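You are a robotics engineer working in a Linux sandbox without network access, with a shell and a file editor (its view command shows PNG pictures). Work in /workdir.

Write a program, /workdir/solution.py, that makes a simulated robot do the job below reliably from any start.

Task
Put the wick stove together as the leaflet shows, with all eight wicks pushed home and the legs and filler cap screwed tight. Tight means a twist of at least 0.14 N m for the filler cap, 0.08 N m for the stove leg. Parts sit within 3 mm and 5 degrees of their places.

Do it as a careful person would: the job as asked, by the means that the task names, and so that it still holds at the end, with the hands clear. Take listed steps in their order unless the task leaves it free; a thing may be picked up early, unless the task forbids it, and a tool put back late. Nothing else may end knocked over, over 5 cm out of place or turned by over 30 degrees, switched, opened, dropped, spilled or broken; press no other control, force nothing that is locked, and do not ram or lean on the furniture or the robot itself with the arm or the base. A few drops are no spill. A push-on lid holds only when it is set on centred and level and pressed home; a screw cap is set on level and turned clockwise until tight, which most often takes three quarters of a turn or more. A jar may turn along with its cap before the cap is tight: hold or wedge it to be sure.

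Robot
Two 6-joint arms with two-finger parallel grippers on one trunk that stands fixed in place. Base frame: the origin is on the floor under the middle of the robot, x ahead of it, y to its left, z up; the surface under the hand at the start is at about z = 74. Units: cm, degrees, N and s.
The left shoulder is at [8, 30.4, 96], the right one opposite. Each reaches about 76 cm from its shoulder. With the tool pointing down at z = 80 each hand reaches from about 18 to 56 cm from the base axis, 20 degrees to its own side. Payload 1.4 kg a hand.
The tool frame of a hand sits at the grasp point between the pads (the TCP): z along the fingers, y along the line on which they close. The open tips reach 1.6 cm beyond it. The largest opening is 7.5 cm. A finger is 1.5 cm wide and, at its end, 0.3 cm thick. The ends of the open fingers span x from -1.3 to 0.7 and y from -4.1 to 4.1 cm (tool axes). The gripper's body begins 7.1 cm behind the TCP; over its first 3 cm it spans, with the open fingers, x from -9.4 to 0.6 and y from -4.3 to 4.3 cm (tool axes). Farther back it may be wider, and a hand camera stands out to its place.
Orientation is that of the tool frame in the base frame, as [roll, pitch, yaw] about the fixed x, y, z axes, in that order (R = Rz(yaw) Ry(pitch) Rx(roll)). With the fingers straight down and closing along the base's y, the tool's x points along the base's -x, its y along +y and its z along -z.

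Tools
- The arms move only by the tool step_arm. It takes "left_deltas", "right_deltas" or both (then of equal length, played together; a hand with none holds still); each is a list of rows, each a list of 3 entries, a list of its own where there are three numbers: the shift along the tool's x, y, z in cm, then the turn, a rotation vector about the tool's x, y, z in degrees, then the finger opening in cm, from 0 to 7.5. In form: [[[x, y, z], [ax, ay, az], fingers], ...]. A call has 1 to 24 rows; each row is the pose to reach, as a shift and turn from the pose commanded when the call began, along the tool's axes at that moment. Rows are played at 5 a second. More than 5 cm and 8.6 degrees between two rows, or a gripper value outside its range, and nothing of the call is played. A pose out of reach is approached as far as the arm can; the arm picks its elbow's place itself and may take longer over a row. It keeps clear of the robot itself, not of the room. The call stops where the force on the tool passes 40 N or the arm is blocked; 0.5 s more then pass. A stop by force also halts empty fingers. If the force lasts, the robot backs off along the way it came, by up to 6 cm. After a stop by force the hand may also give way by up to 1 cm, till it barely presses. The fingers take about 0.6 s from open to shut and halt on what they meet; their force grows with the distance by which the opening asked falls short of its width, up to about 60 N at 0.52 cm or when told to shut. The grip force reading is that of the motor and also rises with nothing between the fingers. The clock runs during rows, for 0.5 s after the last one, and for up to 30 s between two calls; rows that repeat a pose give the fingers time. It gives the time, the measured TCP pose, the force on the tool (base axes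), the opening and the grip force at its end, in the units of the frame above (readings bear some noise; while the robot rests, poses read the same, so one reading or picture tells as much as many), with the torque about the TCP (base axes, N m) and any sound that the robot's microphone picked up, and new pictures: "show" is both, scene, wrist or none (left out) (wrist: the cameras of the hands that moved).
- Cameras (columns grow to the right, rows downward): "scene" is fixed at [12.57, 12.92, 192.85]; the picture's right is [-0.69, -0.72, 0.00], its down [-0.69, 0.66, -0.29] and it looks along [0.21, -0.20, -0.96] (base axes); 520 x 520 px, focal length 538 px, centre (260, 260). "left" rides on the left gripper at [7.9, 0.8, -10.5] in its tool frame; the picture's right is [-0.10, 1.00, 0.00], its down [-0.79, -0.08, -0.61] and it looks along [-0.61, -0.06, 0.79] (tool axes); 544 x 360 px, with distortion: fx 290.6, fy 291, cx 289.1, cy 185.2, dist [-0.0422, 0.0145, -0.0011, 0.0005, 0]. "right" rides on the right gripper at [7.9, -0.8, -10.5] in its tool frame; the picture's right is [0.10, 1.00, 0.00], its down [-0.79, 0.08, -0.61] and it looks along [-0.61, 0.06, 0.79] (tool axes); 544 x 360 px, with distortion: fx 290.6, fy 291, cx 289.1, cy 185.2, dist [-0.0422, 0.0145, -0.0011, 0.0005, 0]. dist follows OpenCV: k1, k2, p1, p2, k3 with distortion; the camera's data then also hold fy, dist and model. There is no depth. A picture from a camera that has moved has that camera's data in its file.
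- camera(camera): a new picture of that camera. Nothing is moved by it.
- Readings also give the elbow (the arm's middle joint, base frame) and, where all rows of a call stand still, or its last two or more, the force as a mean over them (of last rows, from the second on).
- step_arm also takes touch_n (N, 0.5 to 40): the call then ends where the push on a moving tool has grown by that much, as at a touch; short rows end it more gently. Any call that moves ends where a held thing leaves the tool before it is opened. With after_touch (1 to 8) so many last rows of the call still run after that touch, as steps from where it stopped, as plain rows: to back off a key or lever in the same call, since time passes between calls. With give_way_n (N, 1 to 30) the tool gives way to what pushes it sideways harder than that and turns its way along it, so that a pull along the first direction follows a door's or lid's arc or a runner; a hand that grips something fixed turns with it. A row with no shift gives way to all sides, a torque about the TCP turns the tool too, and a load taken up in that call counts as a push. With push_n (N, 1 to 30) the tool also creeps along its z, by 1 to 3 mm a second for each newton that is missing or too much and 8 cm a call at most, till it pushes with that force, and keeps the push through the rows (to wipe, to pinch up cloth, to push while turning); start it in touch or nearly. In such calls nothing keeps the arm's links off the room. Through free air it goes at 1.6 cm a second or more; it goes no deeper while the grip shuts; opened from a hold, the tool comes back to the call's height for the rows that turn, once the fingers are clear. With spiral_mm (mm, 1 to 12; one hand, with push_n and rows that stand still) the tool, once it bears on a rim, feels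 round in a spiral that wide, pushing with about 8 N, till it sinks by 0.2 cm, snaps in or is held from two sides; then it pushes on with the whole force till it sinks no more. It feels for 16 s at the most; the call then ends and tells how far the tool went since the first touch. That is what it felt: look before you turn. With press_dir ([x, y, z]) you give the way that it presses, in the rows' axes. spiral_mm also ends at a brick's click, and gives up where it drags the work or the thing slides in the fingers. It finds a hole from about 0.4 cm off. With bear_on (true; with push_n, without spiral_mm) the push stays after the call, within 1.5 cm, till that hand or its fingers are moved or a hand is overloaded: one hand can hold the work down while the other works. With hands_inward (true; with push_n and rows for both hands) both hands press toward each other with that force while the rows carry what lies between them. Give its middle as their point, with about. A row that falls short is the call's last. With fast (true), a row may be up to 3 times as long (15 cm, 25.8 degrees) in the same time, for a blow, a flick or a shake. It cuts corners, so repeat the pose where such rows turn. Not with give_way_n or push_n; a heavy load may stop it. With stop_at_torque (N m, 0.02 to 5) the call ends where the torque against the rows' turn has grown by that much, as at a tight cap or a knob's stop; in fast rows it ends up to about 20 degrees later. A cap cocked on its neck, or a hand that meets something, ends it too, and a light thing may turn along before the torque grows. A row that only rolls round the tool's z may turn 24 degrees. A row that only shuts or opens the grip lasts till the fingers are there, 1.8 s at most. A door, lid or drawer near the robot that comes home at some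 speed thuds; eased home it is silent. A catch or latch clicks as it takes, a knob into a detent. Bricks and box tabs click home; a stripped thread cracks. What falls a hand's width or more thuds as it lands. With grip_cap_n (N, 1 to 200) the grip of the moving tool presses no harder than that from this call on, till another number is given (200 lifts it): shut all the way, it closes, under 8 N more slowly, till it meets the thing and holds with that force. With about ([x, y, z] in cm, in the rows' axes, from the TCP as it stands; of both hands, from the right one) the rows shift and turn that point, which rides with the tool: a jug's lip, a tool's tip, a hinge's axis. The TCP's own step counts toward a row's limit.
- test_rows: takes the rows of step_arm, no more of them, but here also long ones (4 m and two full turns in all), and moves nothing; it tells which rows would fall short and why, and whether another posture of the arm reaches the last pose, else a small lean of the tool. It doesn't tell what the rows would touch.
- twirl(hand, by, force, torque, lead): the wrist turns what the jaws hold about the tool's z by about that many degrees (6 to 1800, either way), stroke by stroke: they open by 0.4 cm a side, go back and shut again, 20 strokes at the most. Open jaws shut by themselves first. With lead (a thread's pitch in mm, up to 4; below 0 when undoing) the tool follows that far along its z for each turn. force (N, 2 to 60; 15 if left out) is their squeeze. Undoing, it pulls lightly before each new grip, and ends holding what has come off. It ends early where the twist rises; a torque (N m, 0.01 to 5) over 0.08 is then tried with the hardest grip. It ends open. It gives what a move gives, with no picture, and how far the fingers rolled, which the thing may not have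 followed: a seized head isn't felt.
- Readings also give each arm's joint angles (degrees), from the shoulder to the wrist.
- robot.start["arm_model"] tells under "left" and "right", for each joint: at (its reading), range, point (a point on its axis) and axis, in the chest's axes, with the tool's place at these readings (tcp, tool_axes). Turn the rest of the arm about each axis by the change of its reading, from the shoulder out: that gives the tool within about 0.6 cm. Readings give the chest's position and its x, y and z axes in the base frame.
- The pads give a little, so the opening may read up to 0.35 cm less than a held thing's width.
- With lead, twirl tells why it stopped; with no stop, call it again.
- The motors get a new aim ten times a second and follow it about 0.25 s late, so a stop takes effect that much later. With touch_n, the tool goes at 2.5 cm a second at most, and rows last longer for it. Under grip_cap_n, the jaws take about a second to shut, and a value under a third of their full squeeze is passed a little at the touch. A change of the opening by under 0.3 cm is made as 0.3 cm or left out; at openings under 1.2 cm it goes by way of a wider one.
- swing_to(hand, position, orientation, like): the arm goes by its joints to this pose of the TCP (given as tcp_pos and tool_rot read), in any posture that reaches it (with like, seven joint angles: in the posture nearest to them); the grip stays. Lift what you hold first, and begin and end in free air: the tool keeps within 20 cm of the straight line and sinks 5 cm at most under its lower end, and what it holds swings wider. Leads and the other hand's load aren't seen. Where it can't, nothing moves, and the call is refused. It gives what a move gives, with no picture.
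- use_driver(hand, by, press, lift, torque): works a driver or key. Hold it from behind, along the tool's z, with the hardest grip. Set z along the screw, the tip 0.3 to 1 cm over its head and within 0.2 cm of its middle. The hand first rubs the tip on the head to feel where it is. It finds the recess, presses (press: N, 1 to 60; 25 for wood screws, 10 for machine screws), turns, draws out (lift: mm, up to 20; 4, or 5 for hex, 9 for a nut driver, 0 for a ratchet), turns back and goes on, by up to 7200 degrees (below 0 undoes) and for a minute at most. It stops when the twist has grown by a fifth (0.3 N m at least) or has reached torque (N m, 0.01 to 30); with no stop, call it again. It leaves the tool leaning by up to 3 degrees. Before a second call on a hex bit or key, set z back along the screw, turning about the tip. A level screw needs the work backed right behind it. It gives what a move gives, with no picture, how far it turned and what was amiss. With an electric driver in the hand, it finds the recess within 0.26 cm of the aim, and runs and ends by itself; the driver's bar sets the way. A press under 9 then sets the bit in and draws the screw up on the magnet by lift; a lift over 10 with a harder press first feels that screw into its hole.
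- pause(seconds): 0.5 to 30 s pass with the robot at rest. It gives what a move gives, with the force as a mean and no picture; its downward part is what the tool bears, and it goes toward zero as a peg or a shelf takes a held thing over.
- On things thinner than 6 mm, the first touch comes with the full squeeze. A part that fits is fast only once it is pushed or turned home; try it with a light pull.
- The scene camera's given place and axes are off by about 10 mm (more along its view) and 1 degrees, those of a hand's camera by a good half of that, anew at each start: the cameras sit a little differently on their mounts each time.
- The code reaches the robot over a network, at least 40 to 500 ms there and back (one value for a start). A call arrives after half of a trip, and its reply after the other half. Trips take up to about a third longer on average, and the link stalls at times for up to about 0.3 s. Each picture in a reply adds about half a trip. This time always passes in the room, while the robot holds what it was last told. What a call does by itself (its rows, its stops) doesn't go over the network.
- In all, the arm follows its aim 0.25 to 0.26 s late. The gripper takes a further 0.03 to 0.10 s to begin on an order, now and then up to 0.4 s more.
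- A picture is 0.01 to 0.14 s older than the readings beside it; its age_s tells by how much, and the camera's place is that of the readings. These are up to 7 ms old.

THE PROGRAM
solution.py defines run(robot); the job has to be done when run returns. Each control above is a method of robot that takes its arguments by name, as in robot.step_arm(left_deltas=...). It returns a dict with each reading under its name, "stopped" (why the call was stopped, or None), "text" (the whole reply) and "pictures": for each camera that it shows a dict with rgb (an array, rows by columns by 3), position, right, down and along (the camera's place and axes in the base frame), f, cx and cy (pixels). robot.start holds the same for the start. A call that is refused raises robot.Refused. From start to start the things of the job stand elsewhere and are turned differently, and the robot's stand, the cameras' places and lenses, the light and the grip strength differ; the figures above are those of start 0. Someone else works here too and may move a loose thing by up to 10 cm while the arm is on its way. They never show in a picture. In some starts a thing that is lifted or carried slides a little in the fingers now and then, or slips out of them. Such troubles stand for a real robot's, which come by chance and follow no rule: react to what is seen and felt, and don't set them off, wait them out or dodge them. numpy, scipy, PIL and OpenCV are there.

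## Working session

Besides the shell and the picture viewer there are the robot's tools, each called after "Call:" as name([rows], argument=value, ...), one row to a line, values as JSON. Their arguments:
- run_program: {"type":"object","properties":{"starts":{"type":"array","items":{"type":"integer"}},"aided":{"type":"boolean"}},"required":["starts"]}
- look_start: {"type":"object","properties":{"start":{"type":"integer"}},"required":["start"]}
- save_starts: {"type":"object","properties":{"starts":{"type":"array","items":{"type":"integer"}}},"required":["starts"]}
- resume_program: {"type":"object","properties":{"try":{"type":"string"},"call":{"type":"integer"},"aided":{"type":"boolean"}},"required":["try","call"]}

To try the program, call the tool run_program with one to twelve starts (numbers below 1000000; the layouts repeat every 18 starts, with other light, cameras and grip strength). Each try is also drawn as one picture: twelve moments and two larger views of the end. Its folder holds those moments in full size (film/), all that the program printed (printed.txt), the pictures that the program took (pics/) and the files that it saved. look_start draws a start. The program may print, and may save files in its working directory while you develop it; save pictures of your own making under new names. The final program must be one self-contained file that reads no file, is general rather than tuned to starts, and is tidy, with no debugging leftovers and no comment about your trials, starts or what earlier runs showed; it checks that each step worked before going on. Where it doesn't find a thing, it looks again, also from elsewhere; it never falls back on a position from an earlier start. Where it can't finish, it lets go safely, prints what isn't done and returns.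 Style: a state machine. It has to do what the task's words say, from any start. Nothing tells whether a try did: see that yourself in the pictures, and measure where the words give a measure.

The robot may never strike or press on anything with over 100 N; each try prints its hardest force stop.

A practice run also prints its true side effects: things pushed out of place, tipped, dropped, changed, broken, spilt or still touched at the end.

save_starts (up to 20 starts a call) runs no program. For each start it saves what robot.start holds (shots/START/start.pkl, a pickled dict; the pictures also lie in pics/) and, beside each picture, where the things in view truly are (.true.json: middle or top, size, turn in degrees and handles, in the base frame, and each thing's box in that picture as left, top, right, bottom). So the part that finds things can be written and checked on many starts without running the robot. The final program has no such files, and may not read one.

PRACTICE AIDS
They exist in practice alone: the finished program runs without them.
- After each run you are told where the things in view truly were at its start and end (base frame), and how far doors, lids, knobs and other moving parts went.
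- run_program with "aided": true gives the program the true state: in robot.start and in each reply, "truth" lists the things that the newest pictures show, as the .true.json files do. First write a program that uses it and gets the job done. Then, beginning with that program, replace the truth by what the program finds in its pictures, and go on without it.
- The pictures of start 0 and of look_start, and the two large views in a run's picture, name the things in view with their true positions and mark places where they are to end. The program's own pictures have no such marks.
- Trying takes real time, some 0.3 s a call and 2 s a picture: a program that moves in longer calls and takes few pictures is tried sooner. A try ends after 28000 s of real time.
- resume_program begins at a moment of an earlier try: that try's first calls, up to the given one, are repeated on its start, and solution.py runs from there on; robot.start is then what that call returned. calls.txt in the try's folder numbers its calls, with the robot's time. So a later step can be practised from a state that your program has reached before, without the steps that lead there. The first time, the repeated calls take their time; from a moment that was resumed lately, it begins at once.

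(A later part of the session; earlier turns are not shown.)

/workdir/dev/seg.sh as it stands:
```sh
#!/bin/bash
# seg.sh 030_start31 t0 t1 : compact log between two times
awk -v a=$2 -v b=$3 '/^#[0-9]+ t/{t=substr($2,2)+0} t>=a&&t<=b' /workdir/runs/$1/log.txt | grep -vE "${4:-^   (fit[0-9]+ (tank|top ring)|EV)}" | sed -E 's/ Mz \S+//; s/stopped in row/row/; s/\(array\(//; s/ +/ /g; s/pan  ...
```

```bash
cd /workdir; sed -n 100,300p src/25_parts.py
```

```text
            r = np.hypot(P[:, 0] - x, P[:, 1] - y)
            wall = np.maximum(r - outer, inner - r) if inner else r - outer
            beyond.append(np.stack([wall, np.maximum(foot - P[:, 2], P[:, 2] - top)], 1))
        beyond += [np.maximum(low - P, P - high) for low, high in self.boxes]
        return np.min([norm(np.maximum(d, 0)) + np.minimum(d.max(1), 0) for d in beyond], 0)

    def hides(self, eye, P):
        """Whether one of the boxes stands between an eye and each of the points."""
        shares = (self.boxes[:, :, None] - eye) / (P - eye + 1e-9)
        near, far = shares.min(1).max(-1), shares.max(1).min(-1)
        return ((0 < near) & (near < np.minimum(far, 0.98))).any(0)

    def surface(self):
        """Points all over the outside."""
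        points = []
        for x, y, _, outer, foot, top in self.tubes:
            angles = np.linspace(0, 360, 4 * int(min(outer + 1, 8)), endpoint=False)
            points += [polar(outer, a, z) + (x, y, 0) for a in angles
                       for z in np.linspace(foot, top, 2 + int((top - foot) / 2.5))]
        for low, high in self.boxes:
            points += list(itertools.product(*zip(low, high)))
        return np.array(points)


class Grip:
    """A way to hold a part: the tool's pose in the part's frame, and how wide the part is there."""

    def __init__(self, point, depth, yaw, pitch, width, room=1.6, cost=0.0, posture=np.eye(4), skew=0.0, roll=0.0,
                 cost_at_seat=0.0):
        """With the part in a posture, the fingers' middle passes through the point, and ends a depth below it.

        With a skew or roll they come in that far turned, and the part turns into line as they close.
        """
        point, R = apply(posture, point), tool_rotation(yaw, pitch)
        lowest = max(-(R @ corner)[2] for corner in ((0.53, 0, 1.63), (-0.77, 0, 1.46)))
        spot = min((lowest - depth) / cosd(pitch), 1.1)
        place = point - R @ (-0.1 - 0.25 * (1.1 - spot), 0, spot)
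        place[2] = point[2] - depth + lowest
        askew = about(point, rot_z(yaw + skew) @ rot_x(roll) @ rot_z(-yaw))
        self.T, self.hold = inverse(posture) @ askew @ pose(place, R), inverse(pose(place, R)) @ posture
        self.rough, self.cost_at_seat = False, cost_at_seat
        self.width, self.slack = width, 2 * abs(sind(skew)) + abs(sind(roll))
        self.opening = min(WIDEST, width + self.slack + room)
        self.cost = cost + abs(pitch - 10) / 10 + (skew / 12) ** 2 + (roll / 10) ** 2


class Kind:
    """What is known of a sort of part beforehand."""

    def __init__(self, name, shape, solid, grips=(), turns=15, rough_grips=(), reversible=False, guises=()):
        """The part is alike after each of the turns and, if reversible, upside down.

        Rough grips only serve to get it out of a corner. In other light it may look like one of its guises.
        """
        self.name, self.shape, self.solid, self.grips, self.rough_grips = name, shape, solid, grips, rough_grips
        self.turns, self.reversible = [pose(R=rot_z(a)) for a in range(0, 360, turns)], reversible
        self.round, self.guises = turns <= 15, [shape, *guises]
        for grip in rough_grips:
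            grip.rough = True
        self.hull = solid.surface()
        self.height = self.hull[:, 2].max()
        self.radius = norm(self.hull[:, :2]).max()
        self.halo = np.array([polar(self.radius + 1.2, a, z) for a in range(0, 360, 45) for z in (0, self.height / 3)])
        self.lying = self.resting(90)

    def resting(self, angle):
        """The posture of the part when it is tipped by an angle, with its middle over the place."""
        T = pose(R=rot_x(angle)) @ pose(-self.height / 2 * UP)
        return raised(T, -apply(T, self.hull)[:, 2].min())

    def alike(self, T):
        """All poses that cannot be told from the given one."""
        ends = (0, 180) if self.reversible and tilt(T) > 45 else (0,)
        return [T @ about(self.height / 2 * UP, rot_y(a)) @ turn for a in ends for turn in self.turns]


class Thing(Body):
    """Something on the table."""

    def __init__(self, kind, T):
        super().__init__(kind.shape, T)
        self.kind, self.fitted, self.lost = kind, False, False

    @property
    def middle(self):
        return apply(self.T, self.kind.height / 2 * UP)


def rod(radius, height, inner=0.0):
    return Solid(tubes=[(0, 0, inner, radius, 0, height)])


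def grips_across(z, depth, width, room=1.6):
    return [Grip((0, 0, z), depth, 0, pitch, width, room) for pitch in PITCHES]


def grips_on_wall(radius, z, depth, width, room, places=(90,)):
    return [Grip(polar(radius, place, z), depth, place + way, pitch, width, room)
            for place in places for way in (-90, 90) for pitch in PITCHES]


def grips_lying(z, depth, width, room=1.6, walls=(0,)):
    """Grips near the top of a part that lies on its side, with which it can be set upright."""
    return [Grip((x, 0, z), depth, yaw, pitch, width, room, 3.0, ON_SIDE) for x in walls
            for yaw, pitches in ((90, (55, 45, 35, 15)), (-90, (-40, -30, -20, -10))) for pitch in pitches]


def rough_grips_lying(heights, depth, width, askew=25):
    return [Grip((0, 0, z), depth, yaw, pitch, width, 1.2, 0.0, ON_SIDE, skew)
            for z in heights for yaw in (-90, 90) for pitch in ROUGH_PITCHES for skew in sorted({-askew, 0, askew})]


def rough_rest_grips():
    faces = [Grip((x, 0, 2.7 - abs(roll) / 75), 0.4, 0, pitch, 0.85, 1.1, abs(x), skew=skew, roll=roll)
             for x in (-1.4, 0, 1.4) for roll in range(-30, 31, 15)
             for skew in range(-50, 51, 10) for pitch in ROUGH_PITCHES]
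    ends = [Grip((0, 0, 2.72), 0.4, 90, pitch, 4.4, 1.1, 2.0, skew=skew)
            for skew in (-12, 0, 12) for pitch in ROUGH_PITCHES]
    spans = [(x, 1.5, yaw, 3.03, 20) for x in (-0.9, 0, 0.9) for yaw in (0, 180)]
    spans += [(0, z, yaw, width, askew) for z, width, askew in ((2.72, 4.4, 10), (0.8, 3.0, 20)) for yaw in (-90, 90)]
    flat = [Grip((x, 0, z), 0.25, yaw, pitch, width, 1.0, abs(x), ON_SIDE, skew)
            for x, z, yaw, width, askew in spans for skew in range(-askew, askew + 1, 10) for pitch in ROUGH_PITCHES]
    return faces + ends + flat


def wooden(name, low, high, fittings=()):
    return Kind(name, Shape(0.5).box(low, high, WOOD), Solid(boxes=[(low, high), *fittings]), turns=360)


def leaflet_kind(half=21.0, length=33.0, lean=22.0):
    back, top = length * sind(lean), length * cosd(lean)
    shape = Shape(1.0).face([(0, -half, 0), (0, half, 0), (back, half, top), (back, -half, top)], PAPER)
    steps = [((back * k / 6, -half, 0), (2 * back, half, top * (k + 1) / 6)) for k in range(6)]
    return Kind("leaflet", shape, Solid(boxes=steps), turns=360)


PITCHES, ROUGH_PITCHES = range(-20, 61, 10), range(-30, 60, 5)
ON_SIDE = pose(R=rot_x(90))
LEAFLET = leaflet_kind()
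WICK_BOARD = wooden("board of the wicks", (-16.5, -14.5, 0), (16.5, 14.5, 1), [((-5.3, -13.8, 1), (-3.6, -3.2, 2.4))])
RING_BOARD = wooden("board of the ring", (-16.5, -13, 0), (16.5, 13, 1),
                    [((-4.6, y - 0.6, 1), (14.6, y + 0.6, 2.2)) for y in (-4.7, 4.7)])
RACK_HOLES = [pose((0, 3.5 * (3.5 - k), 0)) for k in range(8)]
RACK = Kind("rack", rack_shape(), Solid(boxes=[((-1.05, -14, 0), (1.05, 14, 3.5))]), turns=360)
UNSEEN = Kind("things not yet seen", None, Solid(boxes=[((-28, -70, 0), (22, 70, 15)), ((15, -30, 0), (35, 30, 31))]))
TANK = Kind("tank", tank_shape(), Solid(
    [(0, 0, 0, 10, 0, TANK_TOP), (0, 0, 0, 5.3, 5, 6.4), (0, 0, 0, 3.95, 6, 10), (*NECK[:2], 0, 1.05, 5, 6.7)]
    + [(x, y, 0, 0.32, 5, z) for x, y, z in STUDS]), turns=360)
TANK_NECK = Kind("neck", None, rod(1.05, 1.0), grips_across(0.6, 0.4, 2.1))
CAP = Kind("filler cap", Shape(0.2).turned([(1.45, 0), (1.47, 1.38), (1.1, 1.59), (0, 1.6)], BRASS), rod(1.5, 1.6),
           grips_across(0.85, 0.5, 3.0), rough_grips=grips_across(1.3, 0.2, 3.0, 2.2))
WICK = Kind("wick", Shape().turned([(0, 0), (0.28, 0), (0.4, 0.3), (0.4, 10.2), (0.3, 10.4), (0, 10.4)], COTTON),
            rod(0.4, 10.4), grips_across(9.45, 0.4, 0.8, 1.4) + grips_lying(9.6, 0.25, 0.8, 1.4),
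            rough_grips=rough_grips_lying((2, 5.2), 0.25, 0.8), reversible=True)
NARROW = Kind("narrow sleeve", sleeve_shape(2.6, 2.56, 2.45, 6.95), rod(2.65, 7.0),
              grips_across(6.0, 1.0, 5.2) + grips_lying(5.5, 0.7, 5.2),
              rough_grips=rough_grips_lying((2, 3.5), 0.7, 5.2, 0), reversible=True)
SPREADER = Kind("flame spreader", Shape(0.2).turned(
    [(2.3, 0), (2.3, 0.62), (2.9, 0.62), (2.9, 0.82), (0.65, 0.82), (0.65, 2.6), (0, 2.6)], BRASS),
    Solid([(0, 0, 0, 2.9, 0, 0.85), (0, 0, 0, 0.65, 0, 2.6)]), grips_across(1.85, 0.7, 1.3))
WIDE = Kind("wide sleeve", sleeve_shape(4.37, 4.29, 4.2, 9.72), rod(4.35, 9.8, 4.15),
            grips_on_wall(4.25, 8.8, 0.9, 0.2, 1.3) + grips_lying(8.8, 0.7, 0.2, 1.5, (-4.25, 4.25)), reversible=True)
CASING = Kind("casing", Shape(0.4).turned([(5.54, 0.4), (5.54, 12.5)], RED, inner=INSIDE), rod(5.6, 12.5, 5.4),
              grips_on_wall(5.5, 11.5, 0.8, 0.2, 1.3) + grips_lying(11.5, 0.7, 0.2, 1.5, (-5.5, 5.5)), reversible=True)
LEG = Kind("leg", leg_shape(BORE), Solid([(0, 0, 0, 0.8, 0, 13), (0, 0, 0, 0.22, 13, 14)]),
           grips_across(12.0, 1.0, 1.55, 1.2) + grips_lying(11.8, 0.5, 1.55, 1.2),
           rough_grips=rough_grips_lying((3, 7, 11.8), 0.5, 1.45))
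RING = Kind("top ring", ring_shape(), Solid([(0, 0, 6.03, 10.4, 0, 0.35), (0, 0, 6.03, 6.33, 0, 1.6)] + [
    (*apply(slot, (x, 0, 0))[:2], 0, 0.9, 0, 1.2) for slot in SLOTS for x in (-1, 1)]),
            grips_on_wall(8.2, 0.25, 0.6, 4.37, 1.4, (-25, 0, 25)), turns=120)
REST = Kind("pan rest", rest_shape(IRON), Solid(boxes=[((-1.5, -0.43, 0), (1.5, 0.43, 2)),
                                                   ((-2.2, -0.43, 1.9), (2.2, 0.43, 3.03))]),
            [Grip((0, 0, 2.72), 0.6, 90, pitch, 4.4) for pitch in PITCHES]
            + [Grip((0, 0, 2.2), 0.8, 0, pitch, 0.85, cost_at_seat=18.0) for pitch in PITCHES]
            + grips_lying(2.72, 0.25, 4.4), 180, rough_rest_grips(), guises=[rest_shape(CAST)])

COUNTS = {CASING: 1, WIDE: 1, NARROW: 1, SPREADER: 1, WICK: 8, LEG: 3, RING: 1, CAP: 1, REST: 3}
RACK_ON_BOARD = pose((-14.0, 0.25, 1.0))
LEG_STANDS = [pose((-12.5, y, 1.0)) for y in (9.7, 3.9, -1.9)]


SKETCHES = {
    TANK: [Sketch(plain_tank_shape(), (-6.5, 3.5, TANK_TOP), GREEN, 0.04)],
    LEAFLET: [Sketch(LEAFLET.shape, (2, 0, 5), None, 0.02, range(-12, 13, 2))],
    WICK_BOARD: [Sketch(WICK_BOARD.shape, (0, 0, 1), None, 0.04, (-2, 0, 2))],
    RING_BOARD: [Sketch(RING_BOARD.shape, (0, 0, 1), None, 0.04, (-2, 0, 2))],
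    CASING: [Sketch(barrel(5.5, 12.5, RED), (0, 0, 7), RED, 0.1)],
    WIDE: [Sketch(barrel(4.3, 9.8, SHEET), (0, 0, 6), SHEET, 0.15)],
    NARROW: [Sketch(barrel(2.6, 7.0, SHEET), (0, 0, 4.5), SHEET, 0.15)],
    SPREADER: [Sketch(SPREADER.shape, (0, 0, 1), BRASS, 0.12)],
    LEG: [Sketch(leg_shape(LIP), (0, 0, 7), None, 0.2)],
    RING: [Sketch(plain_ring_shape(), (-8.3, 0, 0.3), IRON, 0.13, posture=pose(1.2 * UP))],
    CAP: [Sketch(CAP.shape, (0, 0, 1), BRASS, 0.13)],
    REST: [Sketch(REST.guises[1], (0, 0, 3.03), LIT, 0.21, range(0, 180, 15)),
           Sketch(REST.guises[1], (0, 0.43, 1.5), LIT, 0.23, range(0, 360, 20), REST.lying)]}
FALLEN = {
    CASING: [Sketch(barrel(5.5, 12.5, RED), (0, 0, 6.2), RED, 0.1, range(0, 180, 10), CASING.lying)],
    WIDE: [Sketch(barrel(4.3, 9.8, SHEET), (0, 2, 4.9), SHEET, 0.15, range(0, 180, 10), WIDE.lying)],
    NARROW: [Sketch(barrel(2.6, 7.0, SHEET), (0, 1, 3.5), SHEET, 0.15, range(0, 180, 10), NARROW.lying)],
    WICK: [Sketch(WICK.shape, (0, 0, 5.2), COTTON, 0.2, range(0, 180, 6), WICK.lying)],
    LEG: [Sketch(LEG.shape, (0, 0, 7), None, 0.2, range(0, 180, 6), LEG.lying)]}
```

```bash
cd /workdir; python3 - <<'EOF'
import cv2,glob,numpy as np
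ims=[]
for r in ('036_start70','036_start72'):
    F=sorted(glob.glob(f'runs/{r}/film/*')); print([f.split('/')[-1] for f in F[-3:]])
    im=cv2.imread(f'runs/{r}/film.png'); print(im.shape); ims.append(im[int(im.shape[0]*.55):])
im=np.vstack(ims); s=1300/im.shape[1]; cv2.imwrite('/tmp/a.png',cv2.resize(im,None,fx=s,fy=s,interpolation=cv2.INTER_AREA))
EOF
```

```text
['09_1061s.png', '10_1264s.png', '11_1421s.png']
(1000, 1280, 3)
['09_1808s.png', '10_2350s.png', '11_2847s.png']
(1000, 1280, 3)
```

View /tmp/a.png

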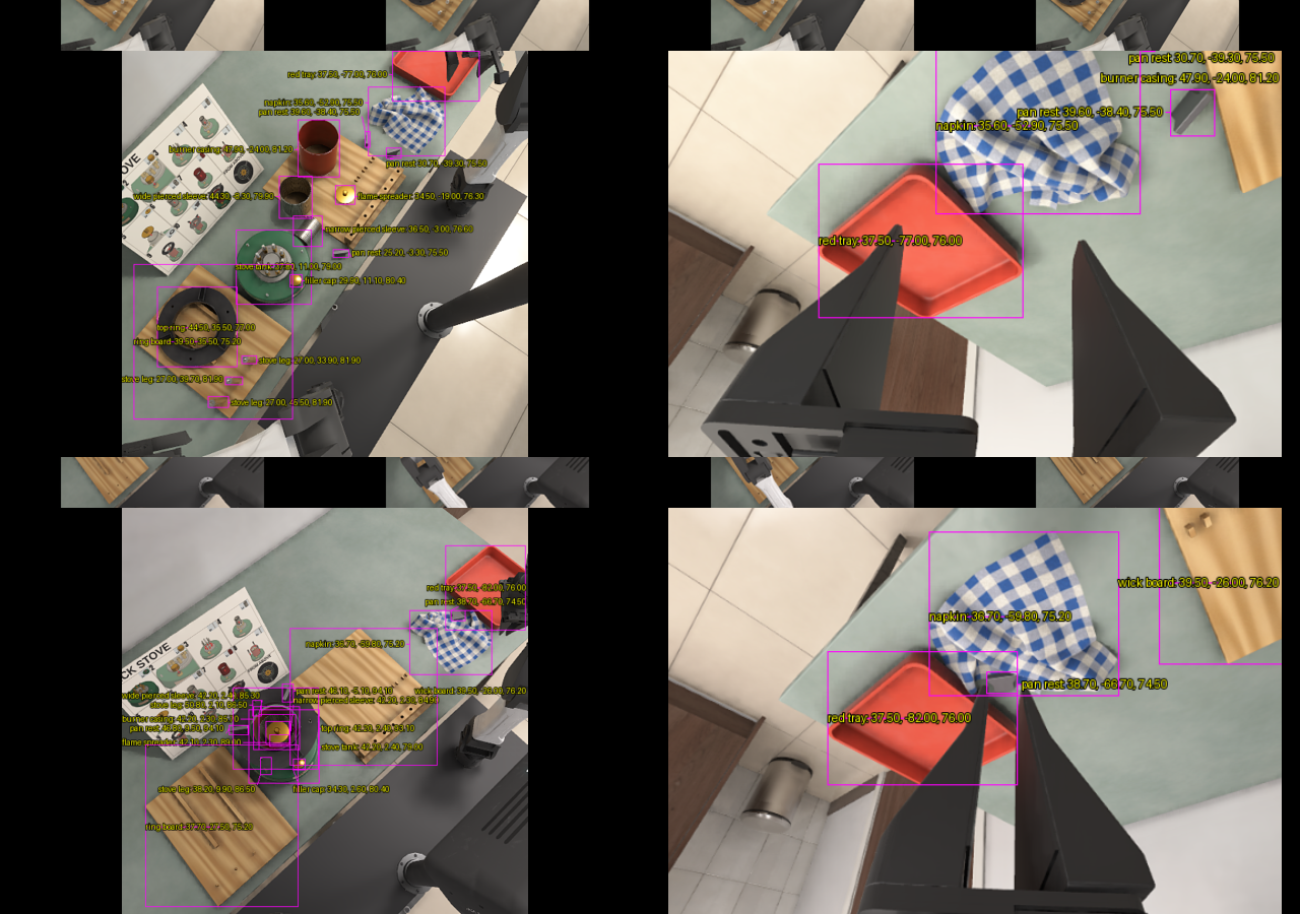

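```bash
cd /workdir; W=150 dev/seg.sh 036_start72 1495 1700 '^   (fit[0-9]+ (tank|top ring))' | awk '/^ fit/{n++; if(n>2) next} !/^ fit/{n=0} {print}' | head -64
```

```text
#902 t1501 r 12x 1.8cm 72d > 29.87,-43.98,82.78 F 0,0,-3 o 7.49 
 fit732 rest [903] a=0.81 n=59 d=0.23,0.15,-0.11 r=0.0,-0.1,1.0
 fit733 rest1 [903] a=0.55 n=73 d=0.20,0.23,-0.07 r=-0.2,-0.3,0.4
 PLAN rest [ 32.68 -44.98 73.85] 0s right 20e 4.4 3.9 
-- pick_up rest 
#904 t1503 r 4x 3.6cm 20d > 31.14,-44.85,79.50 F 0,2,2 o 5.99 
 fit734 rest [905] a=0.77 n=62 d=-0.01,-0.16,-0.20 r=-0.0,-0.1,-0.3
 fit735 rest1 [905] a=0.59 n=80 d=0.00,-0.16,-0.22 r=-0.2,-0.3,-0.6
#906 t1505 r 4x 2.3cm 0d > 31.02,-44.90,77.27 F 1,0,2 o 5.99 
#907 t1507 r 6x 0.0cm 0d > 30.97,-44.82,77.12 F -1,1,0 o 5.99 
#908 t1508 r 1x 0.0cm 0d > 31.04,-44.88,77.16 F -0,-1,1 o 4.32 
#909 t1510 r 4x 3.0cm 0d > 30.97,-44.93,80.19 F 3,-1,-2 o 4.32 
-- carry rest 
#910 t1513 r 24x 49.4cm 98d > 36.19,-39.13,99.79 F -2,0,-1 o 0.0 STOP row 10 (right hand): the held thing left the tool; the commanded pose is now the
!! TROUBLE the rest slipped out of the fingers
-- recover rest [12.57, -7.36, -0.17]), 0)
#911 t1514 r 1x 0.0cm 0d > 36.19,-39.13,99.79 F -3,1,-1 o 0.0 
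#912 t1515 r 1x 0.0cm 0d > 36.18,-39.13,99.79 F 1,-0,-1 o 5.95 
#913 t1516 r 3x 4.0cm 0d > 36.21,-39.19,103.77 F -2,2,-2 o 5.95 
#914 t1517 r 1x 0.0cm 0d > 36.18,-39.14,103.76 F 2,-1,0 o 1.3 
#916 t1520 r 8x 7.9cm 46d > 33.29,-40.57,96.70 F 0,-0,1 o 1.3 
#918 t1522 r 5x 8.3cm 14d > 29.05,-46.29,92.20 F 2,-2,1 o 1.3 
#920 t1526 r 16x 12.7cm 97d > 24.76,-34.53,95.09 F 2,-2,1 o 1.3 
#922 t1528 r 5x 11.9cm 4d > 30.86,-25.88,89.63 F 0,-1,0 o 1.3 
 EV rest 4 0.06@31,-48 0.06@27,-48 0.06@34,-46 0.05@28,-45 0.8s
 EV rest 4 0.07@28,-50 0.06@35,-50 0.04@32,-50 0.03@47,-52 0.8s
 fit736 rest [917, 919, 921] a=0.24 n=17 d=0.44,0.07,0.00 r=0.0,-0.0,-0.2
 fit737 rest1 [917, 919, 921] a=0.35 n=31 d=-0.11,-0.17,-0.00 r=0.1,0.0,-4.8
#924 t1533 r 7x 18.1cm 2d > 35.26,-36.09,104.02 F -2,1,-2 o 7.49 
 fit740 rest [925] a=0.18 n=62 d=-1.46,0.80,-0.11 r=-0.1,-0.2,13.0
 fit741 rest1 [925] a=0.13 n=83 d=-1.59,-0.86,-0.10 r=0.0,-0.1,-10.9
 EV rest 1 0.00@30,-44 0.00@30,-44 0.00@30,-44 0.00@30,-44 0.0s
 EV rest 1 0.00@30,-44 0.00@30,-44 0.00@30,-44 0.00@30,-44 0.0s
#926 t1537 r 11x 3.6cm 73d > 32.42,-38.29,104.59 F -2,0,-2 o 7.49 
 fit744 rest [927] a=0.18 n=62 d=-0.44,-0.63,0.04 r=-0.1,-0.0,5.0
 fit745 rest1 [927] a=0.12 n=80 d=-0.21,-0.58,-0.02 r=0.0,-0.0,-0.7
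 EV rest 1 0.00@30,-45 0.00@30,-45 0.00@30,-45 0.00@30,-45 0.0s
 EV rest 1 0.00@30,-45 0.00@30,-45 0.00@30,-45 0.00@30,-45 0.0s
#928 t1540 r 6x 0.9cm 37d > 32.49,-37.39,104.65 F 0,-1,2 o 7.49 
 fit748 rest [929] a=0.07 n=54 d=-0.31,0.32,0.08 r=-0.1,0.0,4.3
 fit749 rest1 [929] a=0.07 n=76 d=-0.10,0.32,0.08 r=-0.1,-0.0,5.3
 EV rest 1 0.02@41,-40 0.00@29,-44 0.00@29,-44 0.00@29,-44 0.0s
 fit752 rest [929] a=0.17 n=24 d=-0.15,0.05,-0.01 r=-0.0,0.0,3.1
 fit753 rest1 [929] a=0.42 n=33 d=-0.09,-0.10,0.00 r=0.0,-0.0,12.2
 EV rest 1 0.00@29,-44 0.00@29,-44 0.00@29,-44 0.00@29,-44 0.0s
#930 t1543 r 1x 0.0cm 0d > 32.49,-37.37,104.64 F 0,-0,1 o 1.27 
#932 t1546 r 7x 11.9cm 39d > 23.91,-31.65,98.64 F 3,-0,1 o 1.27 
#934 t1548 r 7x 19.2cm 17d > 40.15,-28.10,89.33 F 1,-1,0 o 1.27 
#936 t1551 r 10x 11.4cm 58d > 31.53,-24.63,95.43 F -1,0,-1 o 1.27 
#938 t1553 r 6x 14.2cm 28d > 39.14,-13.60,91.16 F -5,-4,-2 o 1.27 
#940 t1558 r 24x 7.5cm 149d > 39.41,-17.60,97.55 F 4,1,1 o 1.27 
#942 t1562 r 14x 41.7cm 27d > 32.62,-57.53,87.58 F 1,0,1 o 1.27 
 EV rest 6 0.14@19,-25 0.13@21,-32 0.10@18,-20 0.08@20,-29 2.0s
 EV rest 6 0.08@18,-22 0.06@20,-34 0.05@18,-16 0.05@47,-58 2.2s
 fit756 rest [933, 935, 937] a=0.00 n=32 d=0.00,0.00,0.00 r=0.0,0.0,0.0
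 fit757 rest1 [933, 935, 937] a=0.00 n=32 d=0.00,0.00,0.00 r=0.0,0.0,0.0
#944 t1572 r 16x 21.0cm 106d > 34.66,-37.05,83.59 F 2,-1,0 o 7.45 
 fit760 rest [945] a=0.22 n=41 d=-0.78,0.26,-0.08 r=-0.0,-0.2,-5.3
 fit761 rest1 [945] a=0.20 n=75 d=0.13,0.20,0.07 r=-0.2,-0.0,1.8
 EV rest 1 0.03@29,-39 0.00@41,-38 0.00@32,-39 0.00@31,-41 0.0s
 fit764 rest [945] a=0.10 n=20 d=-0.27,0.47,-0.06 r=-0.0,-0.2,-1.0
 fit765 rest1 [945] a=0.06 n=34 d=-0.21,0.36,-0.06 r=-0.0,-0.2,3.7
 EV rest 1 0.03@29,-41 0.01@32,-40 0.00@31,-43 0.00@35,-42 0.0s
 fit778 rest [945] a=0.05 n=22 d=-0.07,0.42,-0.06 r=-0.0,-0.2,-0.8
```

```bash
cd /workdir; sed -n 1,221p src/40_looking.py
```

```text
# ---------------------------------------------------------------------------------------------
# Finding and measuring things
# ---------------------------------------------------------------------------------------------

NEARLY_SHUT = 1.3
FIELD = (0.85, 0.58)  # half the width and height of a picture, in focal lengths
FLAT = 0.01  # the spread of what a level surface settles


def strain(hand, T, snug=False):
    """How awkward a tool pose is for an arm; infinite where it is out of reach."""
    q, leeway = hand.joints_for(T)
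    if leeway < (0.3 if snug else 3):
        return np.inf
    return max(0, 15 - leeway, 36 - 8 * leeway) / 4 + max(0, q[0] - 50) / 5 + (q[5] / 60) ** 2 + ((q[4] - 90) / 35) ** 2


def view_pose(hand, point, distance, yaw, pitch, aside=24.0):
    """The tool pose from which the camera sees the point in front of the fingertips."""
    R = tool_rotation(yaw, pitch)
    return pose(point - R @ (hand.mount[:3, 3] + distance * np.array([-sind(aside), 0, cosd(aside)])), R)


def facing(T):
    """The direction, in plan, in which a tool looks."""
    return heading(T[:3, 2] - T[:3, 0])


def levelled(T):
    return pose((T[0, 3], T[1, 3], TABLE), rot_z(heading(T[:3, 0])))


class Looker(Room):
    """The room, with the means to find out what is in it."""

    def __init__(self, link):
        super().__init__([Hand(link, "left"), Hand(link, "right")])
        self.tank, self.rack, self.leaflet, self.boards = None, None, None, []
        self.blanks = []  # kinds and places of things that were not there on a closer look

    def loose(self, kind):
        return [t for t in self.things if t.kind is kind and not t.fitted]

    def missing(self, kind):
        return COUNTS[kind] - sum(t.kind is kind for t in self.things)

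    def nearest_hand(self, point):
        return min(self.hands, key=lambda hand: norm(arm_root(hand.side) - point))

    def level(self, points):
        """The height of the table or the board under each of the points."""
        inside = np.reshape(points, (-1, 3)) * (1, 1, 0) + (0, 0, TABLE + 0.5)
        on_board = np.zeros(len(inside), bool)
        for board in self.boards:
            on_board |= board.kind.solid.distance(apply(inverse(board.T), inside)) < 0
        return np.where(on_board, BOARD, TABLE).reshape(np.shape(points)[:-1])

    def table_edge(self):
        return min([board.place[0] - 20.5 for board in self.boards], default=0)

    def ground(self, middle, before, behind, aside):
        """A grid of places on the table and the boards."""
        front = max(self.table_edge(), middle[0] - before)
        places = grid((front, middle[1] - aside), (middle[0] + behind, middle[1] + aside))
        places[..., 2] = self.level(places)
        return places

    def cover(self, without=()):
        blocks = [t for t in self.things if t.kind in (RACK, WICK_BOARD, RING_BOARD)]
        return Cover([t for t in self.things if t.shape and t not in [*blocks, *without]], blocks + [BEAM])

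    def scenery(self, hand, without=()):
        """What may hide something from a hand's camera."""
        other = self.other(hand)
        things = [t for t in self.things if t.shape and t not in without]
        return things + gripper_bodies(other.tool, other.opening) + [BEAM]

    # Where to look from

    def park(self, hand):
        side = -MIRROR[hand.side]
        goal = pose((22, side * 52, 103), tool_rotation(side * 45, 10))
        if gap(hand.tool, goal)[0] > 3:
            self.travel(hand, goal, 1.0)

    def hidden(self, hand, T, points, without=()):
        """The share of the points that a hand's camera would not see from the tool pose."""
        eye, ahead = apply(T, hand.mount[:3, 3]), apply(inverse(T @ hand.mount), points)
        bodies = self.scenery(hand, without) + gripper_bodies(T, hand.asked)
        behind = cast_all(bodies, eye, unit(points - eye))[0] < norm(points - eye) - 0.8
        return np.mean(behind | (np.abs(ahead[:, :2]) > ahead[:, 2:] * FIELD).any(1))

    def viewpoints(self, hand, points, without, distance, slant, cost):
        """Free tool poses from which the points are in sight, best first."""
        middle, options = points.mean(0), []
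        for far, yaw, pitch in itertools.product((0, 4, 9, 15), range(-90, 91, 18), range(0, 61, 10)):
            T = view_pose(hand, middle, distance + far, bearing(hand.side, middle) + yaw, pitch)
            price = strain(hand, T) + far / 4 + ((pitch + 24 - slant) / 15) ** 2
            if price < np.inf:
                options.append((price + cost(T), len(options), T, False))
        heapq.heapify(options)
        while options and options[0][0] < np.inf:
            price, index, T, checked = heapq.heappop(options)
            if checked:
                yield T
            elif self.clearance(hand, [T], WIDEST) > 2.0:
                heapq.heappush(options, (price + 15 * self.hidden(hand, T, points, without), index, T, True))

    def vantage(self, hand, thing, T, change):
        """A free tool pose from which a thing is in sight, as like T as may be after some change from 0 to 1."""
        points = apply(thing.T, thing.kind.hull)
        points = points[np.argsort(norm(points - T[:3, 3]))[:12]]
        for share in np.linspace(change, 1, 400):
            x = share * self.chance.uniform(-1, 1, 6) * (12, 12, 12, 25, 25, 70)
            V = pose(T[:3, 3] + x[:3], from_rotvec(x[3:]) @ T[:3, :3])
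            if (strain(hand, V) < np.inf and self.hidden(hand, V, points, [thing]) < 0.3
                    and self.clearance(hand, [V], hand.asked, snug=share == 0) > (1 if share else -0.3)):
                return V
        return T

    def go_to_any(self, hand, poses, tries=6):
        for T in itertools.islice(poses, tries):
            path = self.route(hand, T)
            if path is not None:
                return hand.glide(path, within=0.8)
        raise Trouble(f"the {hand.side} hand finds no place to look from")

    def view_from(self, hand, thing, points, turn, slant, distance):
        """Brings a camera to see some points on a thing, turned so far from straight ahead."""
        yaw, hand.asked = bearing(hand.side, thing.middle) + turn, WIDEST
        self.go_to_any(hand, self.viewpoints(hand, points, [thing], distance, slant,
                                             lambda T: (wrap(facing(T) - yaw) / 15) ** 2))

    def sweep(self, hand, places, count):
        """Takes pictures, each from where most is in sight of the places seen least so far."""
        self.park(self.other(hand))
        hand.grip(NEARLY_SHUT)
        stride = max(1, min(places.shape[:2]) // 14)
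        points = np.vstack([places[::stride, ::stride] + z * UP for z in (1, 9)])
        model, cover, views = hand.shot(), self.cover(), []
        model.beside_fingers()
        for target in self.chance.choice(points.reshape(-1, 3), 900):
            distance, turn, pitch = self.chance.uniform((24, -100, -15), (50, 100, 35))
            T = view_pose(hand, target, distance, bearing(hand.side, target) + turn, pitch)
            if len(views) < 200 and strain(hand, T) < 4 and self.clearance(hand, [T], NEARLY_SHUT) > 2.5:
                views.append((T, cover.sight(model.from_pose(T @ hand.mount), points)))
        chosen, seen, shots = [], 0.0, []
        while views and len(chosen) < count:
            T, sight = max(views, key=lambda view: (view[1] * np.exp(-1.2 * seen)).sum())
            views = [view for view in views if gap(view[0] @ hand.mount, T @ hand.mount)[0] > 8]
            chosen.append(T)
            seen = seen + sight
        while chosen:
            T = chosen.pop(int(np.argmin([np.dot(gap(hand.tool, T), (1, 0.4)) for T in chosen])))
            path = self.route(hand, T)
            if path is not None:
                hand.glide(path, within=0.8)
                shots.append(hand.shot().without_cloth())
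        return shots

    # What the pictures show

    def peaks(self, kind, sketch, shots, places):
        """The poses at which the shots show a sketch, best first, each with its score."""
        scores = sketch.evidence(shots, places, self.cover())
        best = scores.max(0)
        for other, place in self.blanks:
            best[(norm((places - place)[..., :2]) < 2) & (other is kind)] *= 0.7
        while best.max() > sketch.least:
            index = np.unravel_index(best.argmax(), best.shape)
            T = shifted(sketch.postures[scores[:, index[0], index[1]].argmax()], places[index])
            if self.has_room(Thing(kind, T)):
                yield best[index], T
            best[norm((places - places[index])[..., :2]) < 2.4] = 0

    def has_room(self, thing):
        """Whether no other part is known to be where this thing would be."""
        rivals = [t for t in self.things if t.kind in COUNTS or t is self.tank]
        return thing.kind not in COUNTS or self.distance(thing.middle[None] + 0.6 * UP, rivals)[0] > 0.3 and all(
            norm(thing.middle - t.middle) > 1 + t.kind.radius for t in rivals if t.kind is thing.kind)

    def spot(self, kind, shots, places, count=1):
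        """Adds up to so many things of a kind that the shots show at the places, and that bear a closer look."""
        found = []
        for sketch in itertools.takewhile(lambda _: len(found) < count, SKETCHES.get(kind, [])):
            peaks = itertools.islice(self.peaks(kind, sketch, shots, places), count + 5)
            merits, measured = {Thing(kind, T): score for score, T in peaks}, []
            while len(found) < count and max(merits.values(), default=0) > sketch.least:
                thing = max(merits, key=merits.get)
                if not self.has_room(thing) or thing in found:
                    del merits[thing]
                elif thing in measured:
                    self.things.append(thing)
                    found.append(thing)
                else:
                    merits[thing] *= self.measure(thing, shots)
                    measured.append(thing)
        return found

    def laid_flat(self, thing):
        """The pose of a thing if it did not lean."""
        lean = wrap(tilt(thing.T), 90)
        if abs(lean) < 3:
            return thing.T
        T = about(thing.middle, from_rotvec(lean * unit(np.cross(thing.T[:3, 2], UP)))) @ thing.T
        fall = apply(T, thing.kind.hull)[:, 2].min() - self.level(thing.middle)
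        return raised(T, -fall * (fall < 1.1))

    def propped(self, thing):
        """The poses in which a thing leans on a board, where lying flat would take it into the board's edge."""
        flat, poses = Thing(thing.kind, self.laid_flat(thing)), []
        hull = apply(flat.T, thing.kind.hull)
        sole = hull[hull[:, 2] < hull[:, 2].min() + 0.4]
        for board in self.boards:
            half, middle = board.kind.solid.boxes[0, 1, :2], apply(inverse(board.T), flat.middle)[:2]
            side = np.argmax(np.abs(middle) - half)
            out = np.sign(middle[side]) * board.T[:3, side]
            beyond = (sole - board.place) @ out - half[side]
            if beyond.min() < 0.1 and beyond.mean() > -0.5 and beyond.max() > 1:
                toe, lean = sole[beyond.argmax()], np.degrees(np.arctan2(BOARD - TABLE, beyond.max()))
                T = about(toe, from_rotvec(lean * np.cross(UP, out))) @ flat.T
```

```bash
cd /workdir; sed -n 258,316p src/40_looking.py; sed -n 339,414p src/40_looking.py
```

```text
    def measure(self, thing, shots):
        """Fits a thing that was just spotted to the shots that show it best. Tells how well they agree."""
        marks, cover = apply(thing.T, thing.kind.hull)[None], self.cover()
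        shots = sorted(shots, key=lambda shot: -cover.sight(shot, marks).mean())
        shots = shots[:3 if thing.kind in COUNTS else 6]
        others = [t for t in self.things if t.shape]
        if thing.kind in (TANK, RING):
            body = Body(SKETCHES[thing.kind][0].shape, thing.T)
            match(shots, [body], [0.7, 0.7, 0.5, 2, 2, FLAT], others=others, jump=8)
            trials = [Body(thing.shape, body.T @ pose(R=rot_z(a))) for a in range(0, 360 // len(thing.kind.turns), 10)]
            marks = [fit(shots[:1], [trial], [0.3, 0.3, 0.3, 1, 1, 6], others, reaches=(6, 4, 2)) for trial in trials]
            thing.T = trials[int(np.argmax([mark.agreement for mark in marks]))].T
        return self.pin_down(thing, shots, (0.6, 0.02, 8), others, 6)

    def search(self, kind, middle, likely=()):
        """Looks for a missing thing: at the likely poses, round the middle, then all over the table."""
        hand = self.nearest_hand(middle)
        wide = self.ground(self.tank.place, 30, 32, 62)
        halves = {h: np.array_split(wide, 2, 1)[h.side == "left"] for h in self.hands}
        for hand, places, views in ((hand, self.ground(middle, 14, 14, 14), 4), (hand, halves[hand], 6),
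                                    (self.other(hand), halves[self.other(hand)], 6)):
            shots = self.sweep(hand, places, views)
            peaks = [(0.5, T) for T in likely]
            for sketch in SKETCHES.get(kind, []) + FALLEN.get(kind, []):
                peaks += itertools.islice(self.peaks(kind, sketch, shots, places), 8)
            scores = {Thing(kind, T): score for score, T in peaks}
            merits = {thing: score * self.measure(thing, shots) for thing, score in scores.items()}
            for thing in sorted(merits, key=merits.get, reverse=True)[:3]:
                if merits[thing] > 0.1 and self.bears_out(thing):
                    return
        self.blanks = []
        raise Trouble(f"no {kind.name} is to be found")

    def bears_out(self, thing):
        """Adds a thing if close looks from two of three sides show it at one place."""
        hand, places = self.nearest_hand(thing.middle), []
        self.things.append(thing)
        try:
            self.park(self.other(hand))
            for turn in (-45, 45, 0):
                self.view_from(hand, thing, apply(thing.T, thing.kind.hull), turn, 35, 17 + thing.kind.height / 2)
                if self.look_at(thing, hand):
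                    if any(norm(thing.middle - place) < 1.0 for place in places):
                        return True
                    places.append(thing.middle)
        except Trouble:
            pass
        self.things.remove(thing)
        self.blanks.append((thing.kind, thing.middle))
        return False

    def homes(self, kind):
        """The free ones of the poses at which parts of a kind are stored."""
        base, poses = {WICK: (self.rack, RACK_HOLES), LEG: (self.boards[0], LEG_STANDS)}.get(kind, (None, []))
        return [base.T @ T for T in poses if self.has_room(Thing(kind, base.T @ T))]

    def in_rack(self, thing):
        return thing.kind is WICK and self.distance(apply(thing.T, [2 * UP]), [self.rack])[0] < 0

        best, before = merit(thing, 22) + 0.03, thing.T
        places = grid(thing.middle - 5.9, thing.middle + 5.9)
        places[..., 2] = self.level(places)
        for sketch in SKETCHES[REST] * bool(best < 0.85):
            scores = sketch.evidence([shot], places, self.cover([thing]))
            tops = scores.max((1, 2))
            crests = (tops >= np.maximum(np.roll(tops, 1), np.roll(tops, -1))) * tops
            for k in np.argsort(-crests)[:min(3, np.count_nonzero(crests))]:
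                guess = Thing(REST, shifted(sketch.postures[k], places.reshape(-1, 3)[scores[k].argmax()]))
                score = merit(guess, 8)
                if score > best:
                    best, thing.T = score, min(REST.alike(guess.T), key=lambda T: gap(T, before)[1])
        return best

    # The first survey

    def find_tank(self):
        middle = np.array([46.0, 8.0, TABLE])
        self.things = [Thing(UNSEEN, pose(middle - (7, 0, 0)))]
        for hand, aside in itertools.product(self.hands, (20, 35)):
            for shot in self.sweep(hand, self.ground(middle, 14, 16, aside), 2):
                for tank in self.spot(TANK, [shot], self.ground(middle, 22, 24, aside + 10)):
                    if match([shot], [tank], [1, 1, 1, 3, 3, 3], frame=pose(tank.middle), jump=10).good(0.65, 100):
                        tank.T, tank.fitted = levelled(about(shot.eye, turn_onto(tank.T[:3, 2], UP)) @ tank.T), True
                        self.tank, self.things = tank, [tank, Thing(UNSEEN, pose(tank.place))]
                        return
                    self.things.remove(tank)
        raise Trouble("no tank is to be found")

    def circle_tank(self, hand):
        """Pictures of the tank from several sides."""
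        self.park(self.other(hand))
        points, shots = apply(self.tank.T, TUBES + STUDS), []
        for turn, slant, distance in ((-45, 35, 24), (-30, 60, 24), (0, 35, 28), (30, 60, 24), (45, 35, 24)):
            self.view_from(hand, self.tank, points, -MIRROR[hand.side] * turn, slant, distance)
            shots.append(hand.shot().without_cloth())
        return shots

    def measure_arms(self, shots):
        """Calibrates both arms on the shots that show the tank."""
        sightings = []
        for shot in map(reposed, shots):
            body = Body(TANK.shape, self.tank.T)
            if shot.shows(shot.project(self.tank.middle), 20) and match(
                    [shot], [body], [1, 1, 1, 3, 3, 3], 0.75, 6, raised(body.T, 8), jump=60,
                    reaches=(8, 5, 3.5, 2.5, 2, 2)).good(0.68, 150):
                sightings.append((*shot.taken[:2], inverse(shot.T) @ body.T))
        if any(sum(hand is seer for seer, _, _ in sightings) < 3 for hand in self.hands):
            raise Trouble("the tank is not seen well enough to calibrate the arms")
        self.tank.T = calibrate(self.hands, sightings, self.tank.T)

    def survey(self):
        """Finds the tank, calibrates the arms, and finds all that stands on the table."""
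        self.boards, shots = [], []
        self.find_tank()
        for hand in self.hands:
            shots += self.circle_tank(hand)
            if not hand.find_mount(shots[-5:]):
                raise Trouble(f"the {hand.side} camera does not show its fingers")
            shots += self.sweep(hand, self.ground(self.tank.place - (0, 24 * MIRROR[hand.side], 0), 22, 20, 28), 6)
        self.measure_arms(shots)
        self.take_stock([reposed(shot) for shot in shots])

    def take_stock(self, shots):
        centre, unseen = self.tank.place, self.things.pop()
        for kind, x, y in ((RING_BOARD, 0, 27), (WICK_BOARD, 0, -29), (LEAFLET, 21, 0)):
            found = self.spot(kind, shots, grid(centre + (x - 12, y - 12, 0), centre + (x + 12, y + 12, 0)))
            if not found:
                self.things.append(unseen)
                raise Trouble(f"the {kind.name} is not to be found")
            found[0].T = levelled(found[0].T)
            self.boards += found * (kind is not LEAFLET)
        self.leaflet, self.rack = self.things[-1], Thing(RACK, self.boards[1].T @ RACK_ON_BOARD)
        self.things += [self.rack] + [Thing(kind, T) for kind in COUNTS for T in self.homes(kind)]
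        places = self.ground(centre, 30, 26, 56)
        for attempt in range(3):
```

```bash
cd /workdir; cat src/35_room.py | sed -n 1,163p
```

```text
# ---------------------------------------------------------------------------------------------
# Keeping clear of things
# ---------------------------------------------------------------------------------------------

BERTH = 1.5
JOINT_WEIGHTS = np.array([1, 1, 1, 0.6, 0.4, 0.3])  # roughly how many cm a degree moves the hand


def beads(a, b, radius, count, last_radius=None):
    """A row of balls (x, y, z, radius)."""
    return np.linspace([*a, radius], [*b, radius if last_radius is None else last_radius], count)


def finger_balls():
    """Balls that fill the finger on the side of +y, with its pad at y = 0."""
    balls = []
    for z, back, thick in [(1.45, -0.75, 0.3), (1.0, -1.2, 0.38), (0.4, -1.75, 0.5), (-0.3, -2.35, 0.62),
                           (-1.1, -3.1, 0.75), (-2.1, -4.0, 1.15), (-3.3, -5.1, 1.65), (-4.9, -7.6, 2.3)]:
        r = thick / 2
        balls.append(beads((0.55 - r, r, z), (back + r, r, z), r, int(min(5, (0.55 - back) / thick))))
    return np.vstack(balls)


FINGER_BALLS = finger_balls()
PALM_BALLS = np.vstack(
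    [beads((x, -3.8, -7.6), (x, 3.8, -7.6), 1.7, 5) for x in (-0.6, -3.1, -5.6, -8.0)]
    + [beads((-4.4, 0, -10), (-4.4, 0, -16.6), 3.5, 4, 4.0), beads((0, 0, -12), (7, 0, -11.6), 1.0, 5),
       beads((8.5, -0.7, -11.3), (8.5, 0.7, -11.3), 2.0, 2)])


def arm_balls(side, tool, opening):
    """Balls that fill the fingers, the hand and the forearm, in that order."""
    finger = FINGER_BALLS + (0, opening / 2, 0, 0)
    balls = np.vstack([finger, finger * (1, -1, 1, 1), PALM_BALLS])
    balls[:, :3] = apply(tool, balls[:, :3])
    q = backward(side, tool)[0]
    _, elbow, knuckle, wrist = arm_points(side, q)
    motor = wrist + 6.5 * rot_z(MIRROR[side] * q[0]) @ rot_y(q[1] + q[2] + q[3] - 180)[:, 0]
    return np.vstack([balls, beads(wrist, motor, 4.0, 3), beads(knuckle, elbow, 4.8, 7)])


def joint_path(stops):
    """Joint angles in small steps, straight from each of the stops to the next."""
    return [q for a, b in zip(stops, stops[1:])
            for q in np.linspace(a, b, 2 + int(np.abs((b - a) * JOINT_WEIGHTS).max()))]


class Room:
    """All that stands on the table, as far as it is known, and the two hands."""

    def __init__(self, hands):
        self.hands, self.things = hands, []
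        self.chance = np.random.default_rng(0)

    def other(self, hand):
        return next(h for h in self.hands if h is not hand)

    def standing(self, without=()):
        held = [h.load for h in self.hands]
        return [t for t in self.things if t not in held and t not in without]

    def distance(self, points, things, limit=5.0):
        """From each of the points to the nearest of the things or the table, up to a limit."""
        least = np.minimum(points[:, 2] - TABLE, limit)
        for thing in things:
            near = np.flatnonzero(norm(points - thing.place) < thing.kind.solid.extent + limit)
            if len(near):
                distances = thing.kind.solid.distance(apply(inverse(thing.T), points[near]))
                least[near] = np.minimum(least[near], distances)
        return least

    def clearance(self, hand, tools, opening, without=(), load=None, other_arm=True, snug=False):
        """The least gap round an arm at the tool poses; load holds points carried by the tool.

        The hand and forearm need a wider berth than the fingers, unless the fit may be snug.
        """
        balls = np.stack([arm_balls(hand.side, T, opening) for T in tools])
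        balls[:, 2 * len(FINGER_BALLS):, 3] += -0.4 if snug else 0.6
        if load is not None:
            carried = np.stack([np.c_[apply(T, load), np.zeros(len(load))] for T in tools])
            balls = np.concatenate([carried, balls], 1)
        points, radii = balls[..., :3].reshape(-1, 3), balls[..., 3].ravel()
        least = (self.distance(points, self.standing(without), 9.0) - radii).min()
        least = min(least, *(trunk_gap(T) for T in tools))
        if other_arm:
            other = self.other(hand)
            least = min(least, arms_apart(balls, arm_balls(other.side, other.tool, other.opening)) - 2.0)
        return least

    def route(self, hand, goal, patience=0):
        """Tool poses that lead through free air to the goal, or None. With patience, narrow ways are tried too."""
        load = None if hand.load is None else apply(hand.hold, hand.load.kind.hull)
        opening, ends = max(hand.opening, hand.asked), [hand.tool, goal]
        tight = [self.clearance(hand, [T], opening, load=load) for T in ends]
        floor = min(TABLE + 12, *(T[2, 3] - 1 for T in ends))

        def free(stops, share=1.0):
            for q in joint_path(stops)[::2]:
                T = hand.pose_for(q)
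                need = min([BERTH] + [c - 0.15 + 0.2 * gap(T, E)[0] for c, E in zip(tight, ends)])
                if T[2, 3] < floor or self.clearance(hand, [T], opening, load=load) < min(need, share * need):
                    return False
            return True

        for vias in self.detours(hand, *ends):
            stops, leeways = zip(*[hand.joints_for(T) for T in [ends[0], *vias, goal]])
            if min(leeways[1:-1], default=9) > 1 and free(stops):
                break
        else:
            stops = self.explore(stops[0], stops[-1], lambda a, b: free([a, b], 0.6), patience)
        return stops and [hand.pose_for(q) for q in joint_path(stops)[:-1]] + [goal]

    @staticmethod
    def detours(hand, start, goal):
        """Ways over the top, from the plainest on: each a list of poses to pass through."""
        def lifted(T, height, inward):
            for extra in range(0, 20, 3):
                back = polar(-inward - extra, bearing(hand.side, T[:3, 3]), max(0, height - T[2, 3]))
                if backward(hand.side, shifted(T, back))[1] > 6:
                    break
            return shifted(T, back)

        yield []
        lowest, highest = sorted([start[2, 3], goal[2, 3]])
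        for inward in (0, 8):
            for height in np.arange(lowest + 3, max(highest, 108) + 4, 4):
                yield [lifted(start, height, inward), lifted(goal, height, inward)]

    def explore(self, start, goal, free, patience):
        """Grows trees of free moves from two sets of joint angles till they meet. Gives the way, or None."""
        low = np.maximum(np.minimum(start, goal) - 35, JOINT_LOW + 5)
        high = np.minimum(np.maximum(start, goal) + 35, JOINT_HIGH - 5)
        trees = [[[start]], [[goal]]]

        def nearest(tree, q):
            return min(tree, key=lambda branch: norm((branch[-1] - q) * JOINT_WEIGHTS))

        for turn in range(patience):
            aim = self.chance.uniform(low, high)
            branch = nearest(trees[turn % 2], aim)
            q = branch[-1] + (aim - branch[-1]) * self.chance.uniform(0.1, 0.6)
            if free(branch[-1], q):
                trees[turn % 2].append(branch + [q])
                first, last = (nearest(tree, q) for tree in trees)
                if free(first[-1], last[-1]):
                    stops, ahead = [start], first[1:] + last[::-1]
                    while ahead:
                        k = next(k for k in reversed(range(len(ahead))) if k == 0 or free(stops[-1], ahead[k]))
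                        stops, ahead = stops + [ahead[k]], ahead[k + 1:]
                    return stops
        return None

    def travel(self, hand, goal, within=0.3, path=None):
        path = path or self.route(hand, goal, 1200)
        if path is None:
            raise Trouble(f"the {hand.side} hand has no free way")
        hand.glide(path, 3.0 if hand.load else 4.0, within)


def arms_apart(A, B):
    A, B = A.reshape(-1, 4), B.reshape(-1, 4)
    A, B = A[A[:, 3] > 0.3], B[B[:, 3] > 0.3]
    return (cdist(A[:, :3], B[:, :3]) - A[:, 3:] - B[:, 3]).min()
```

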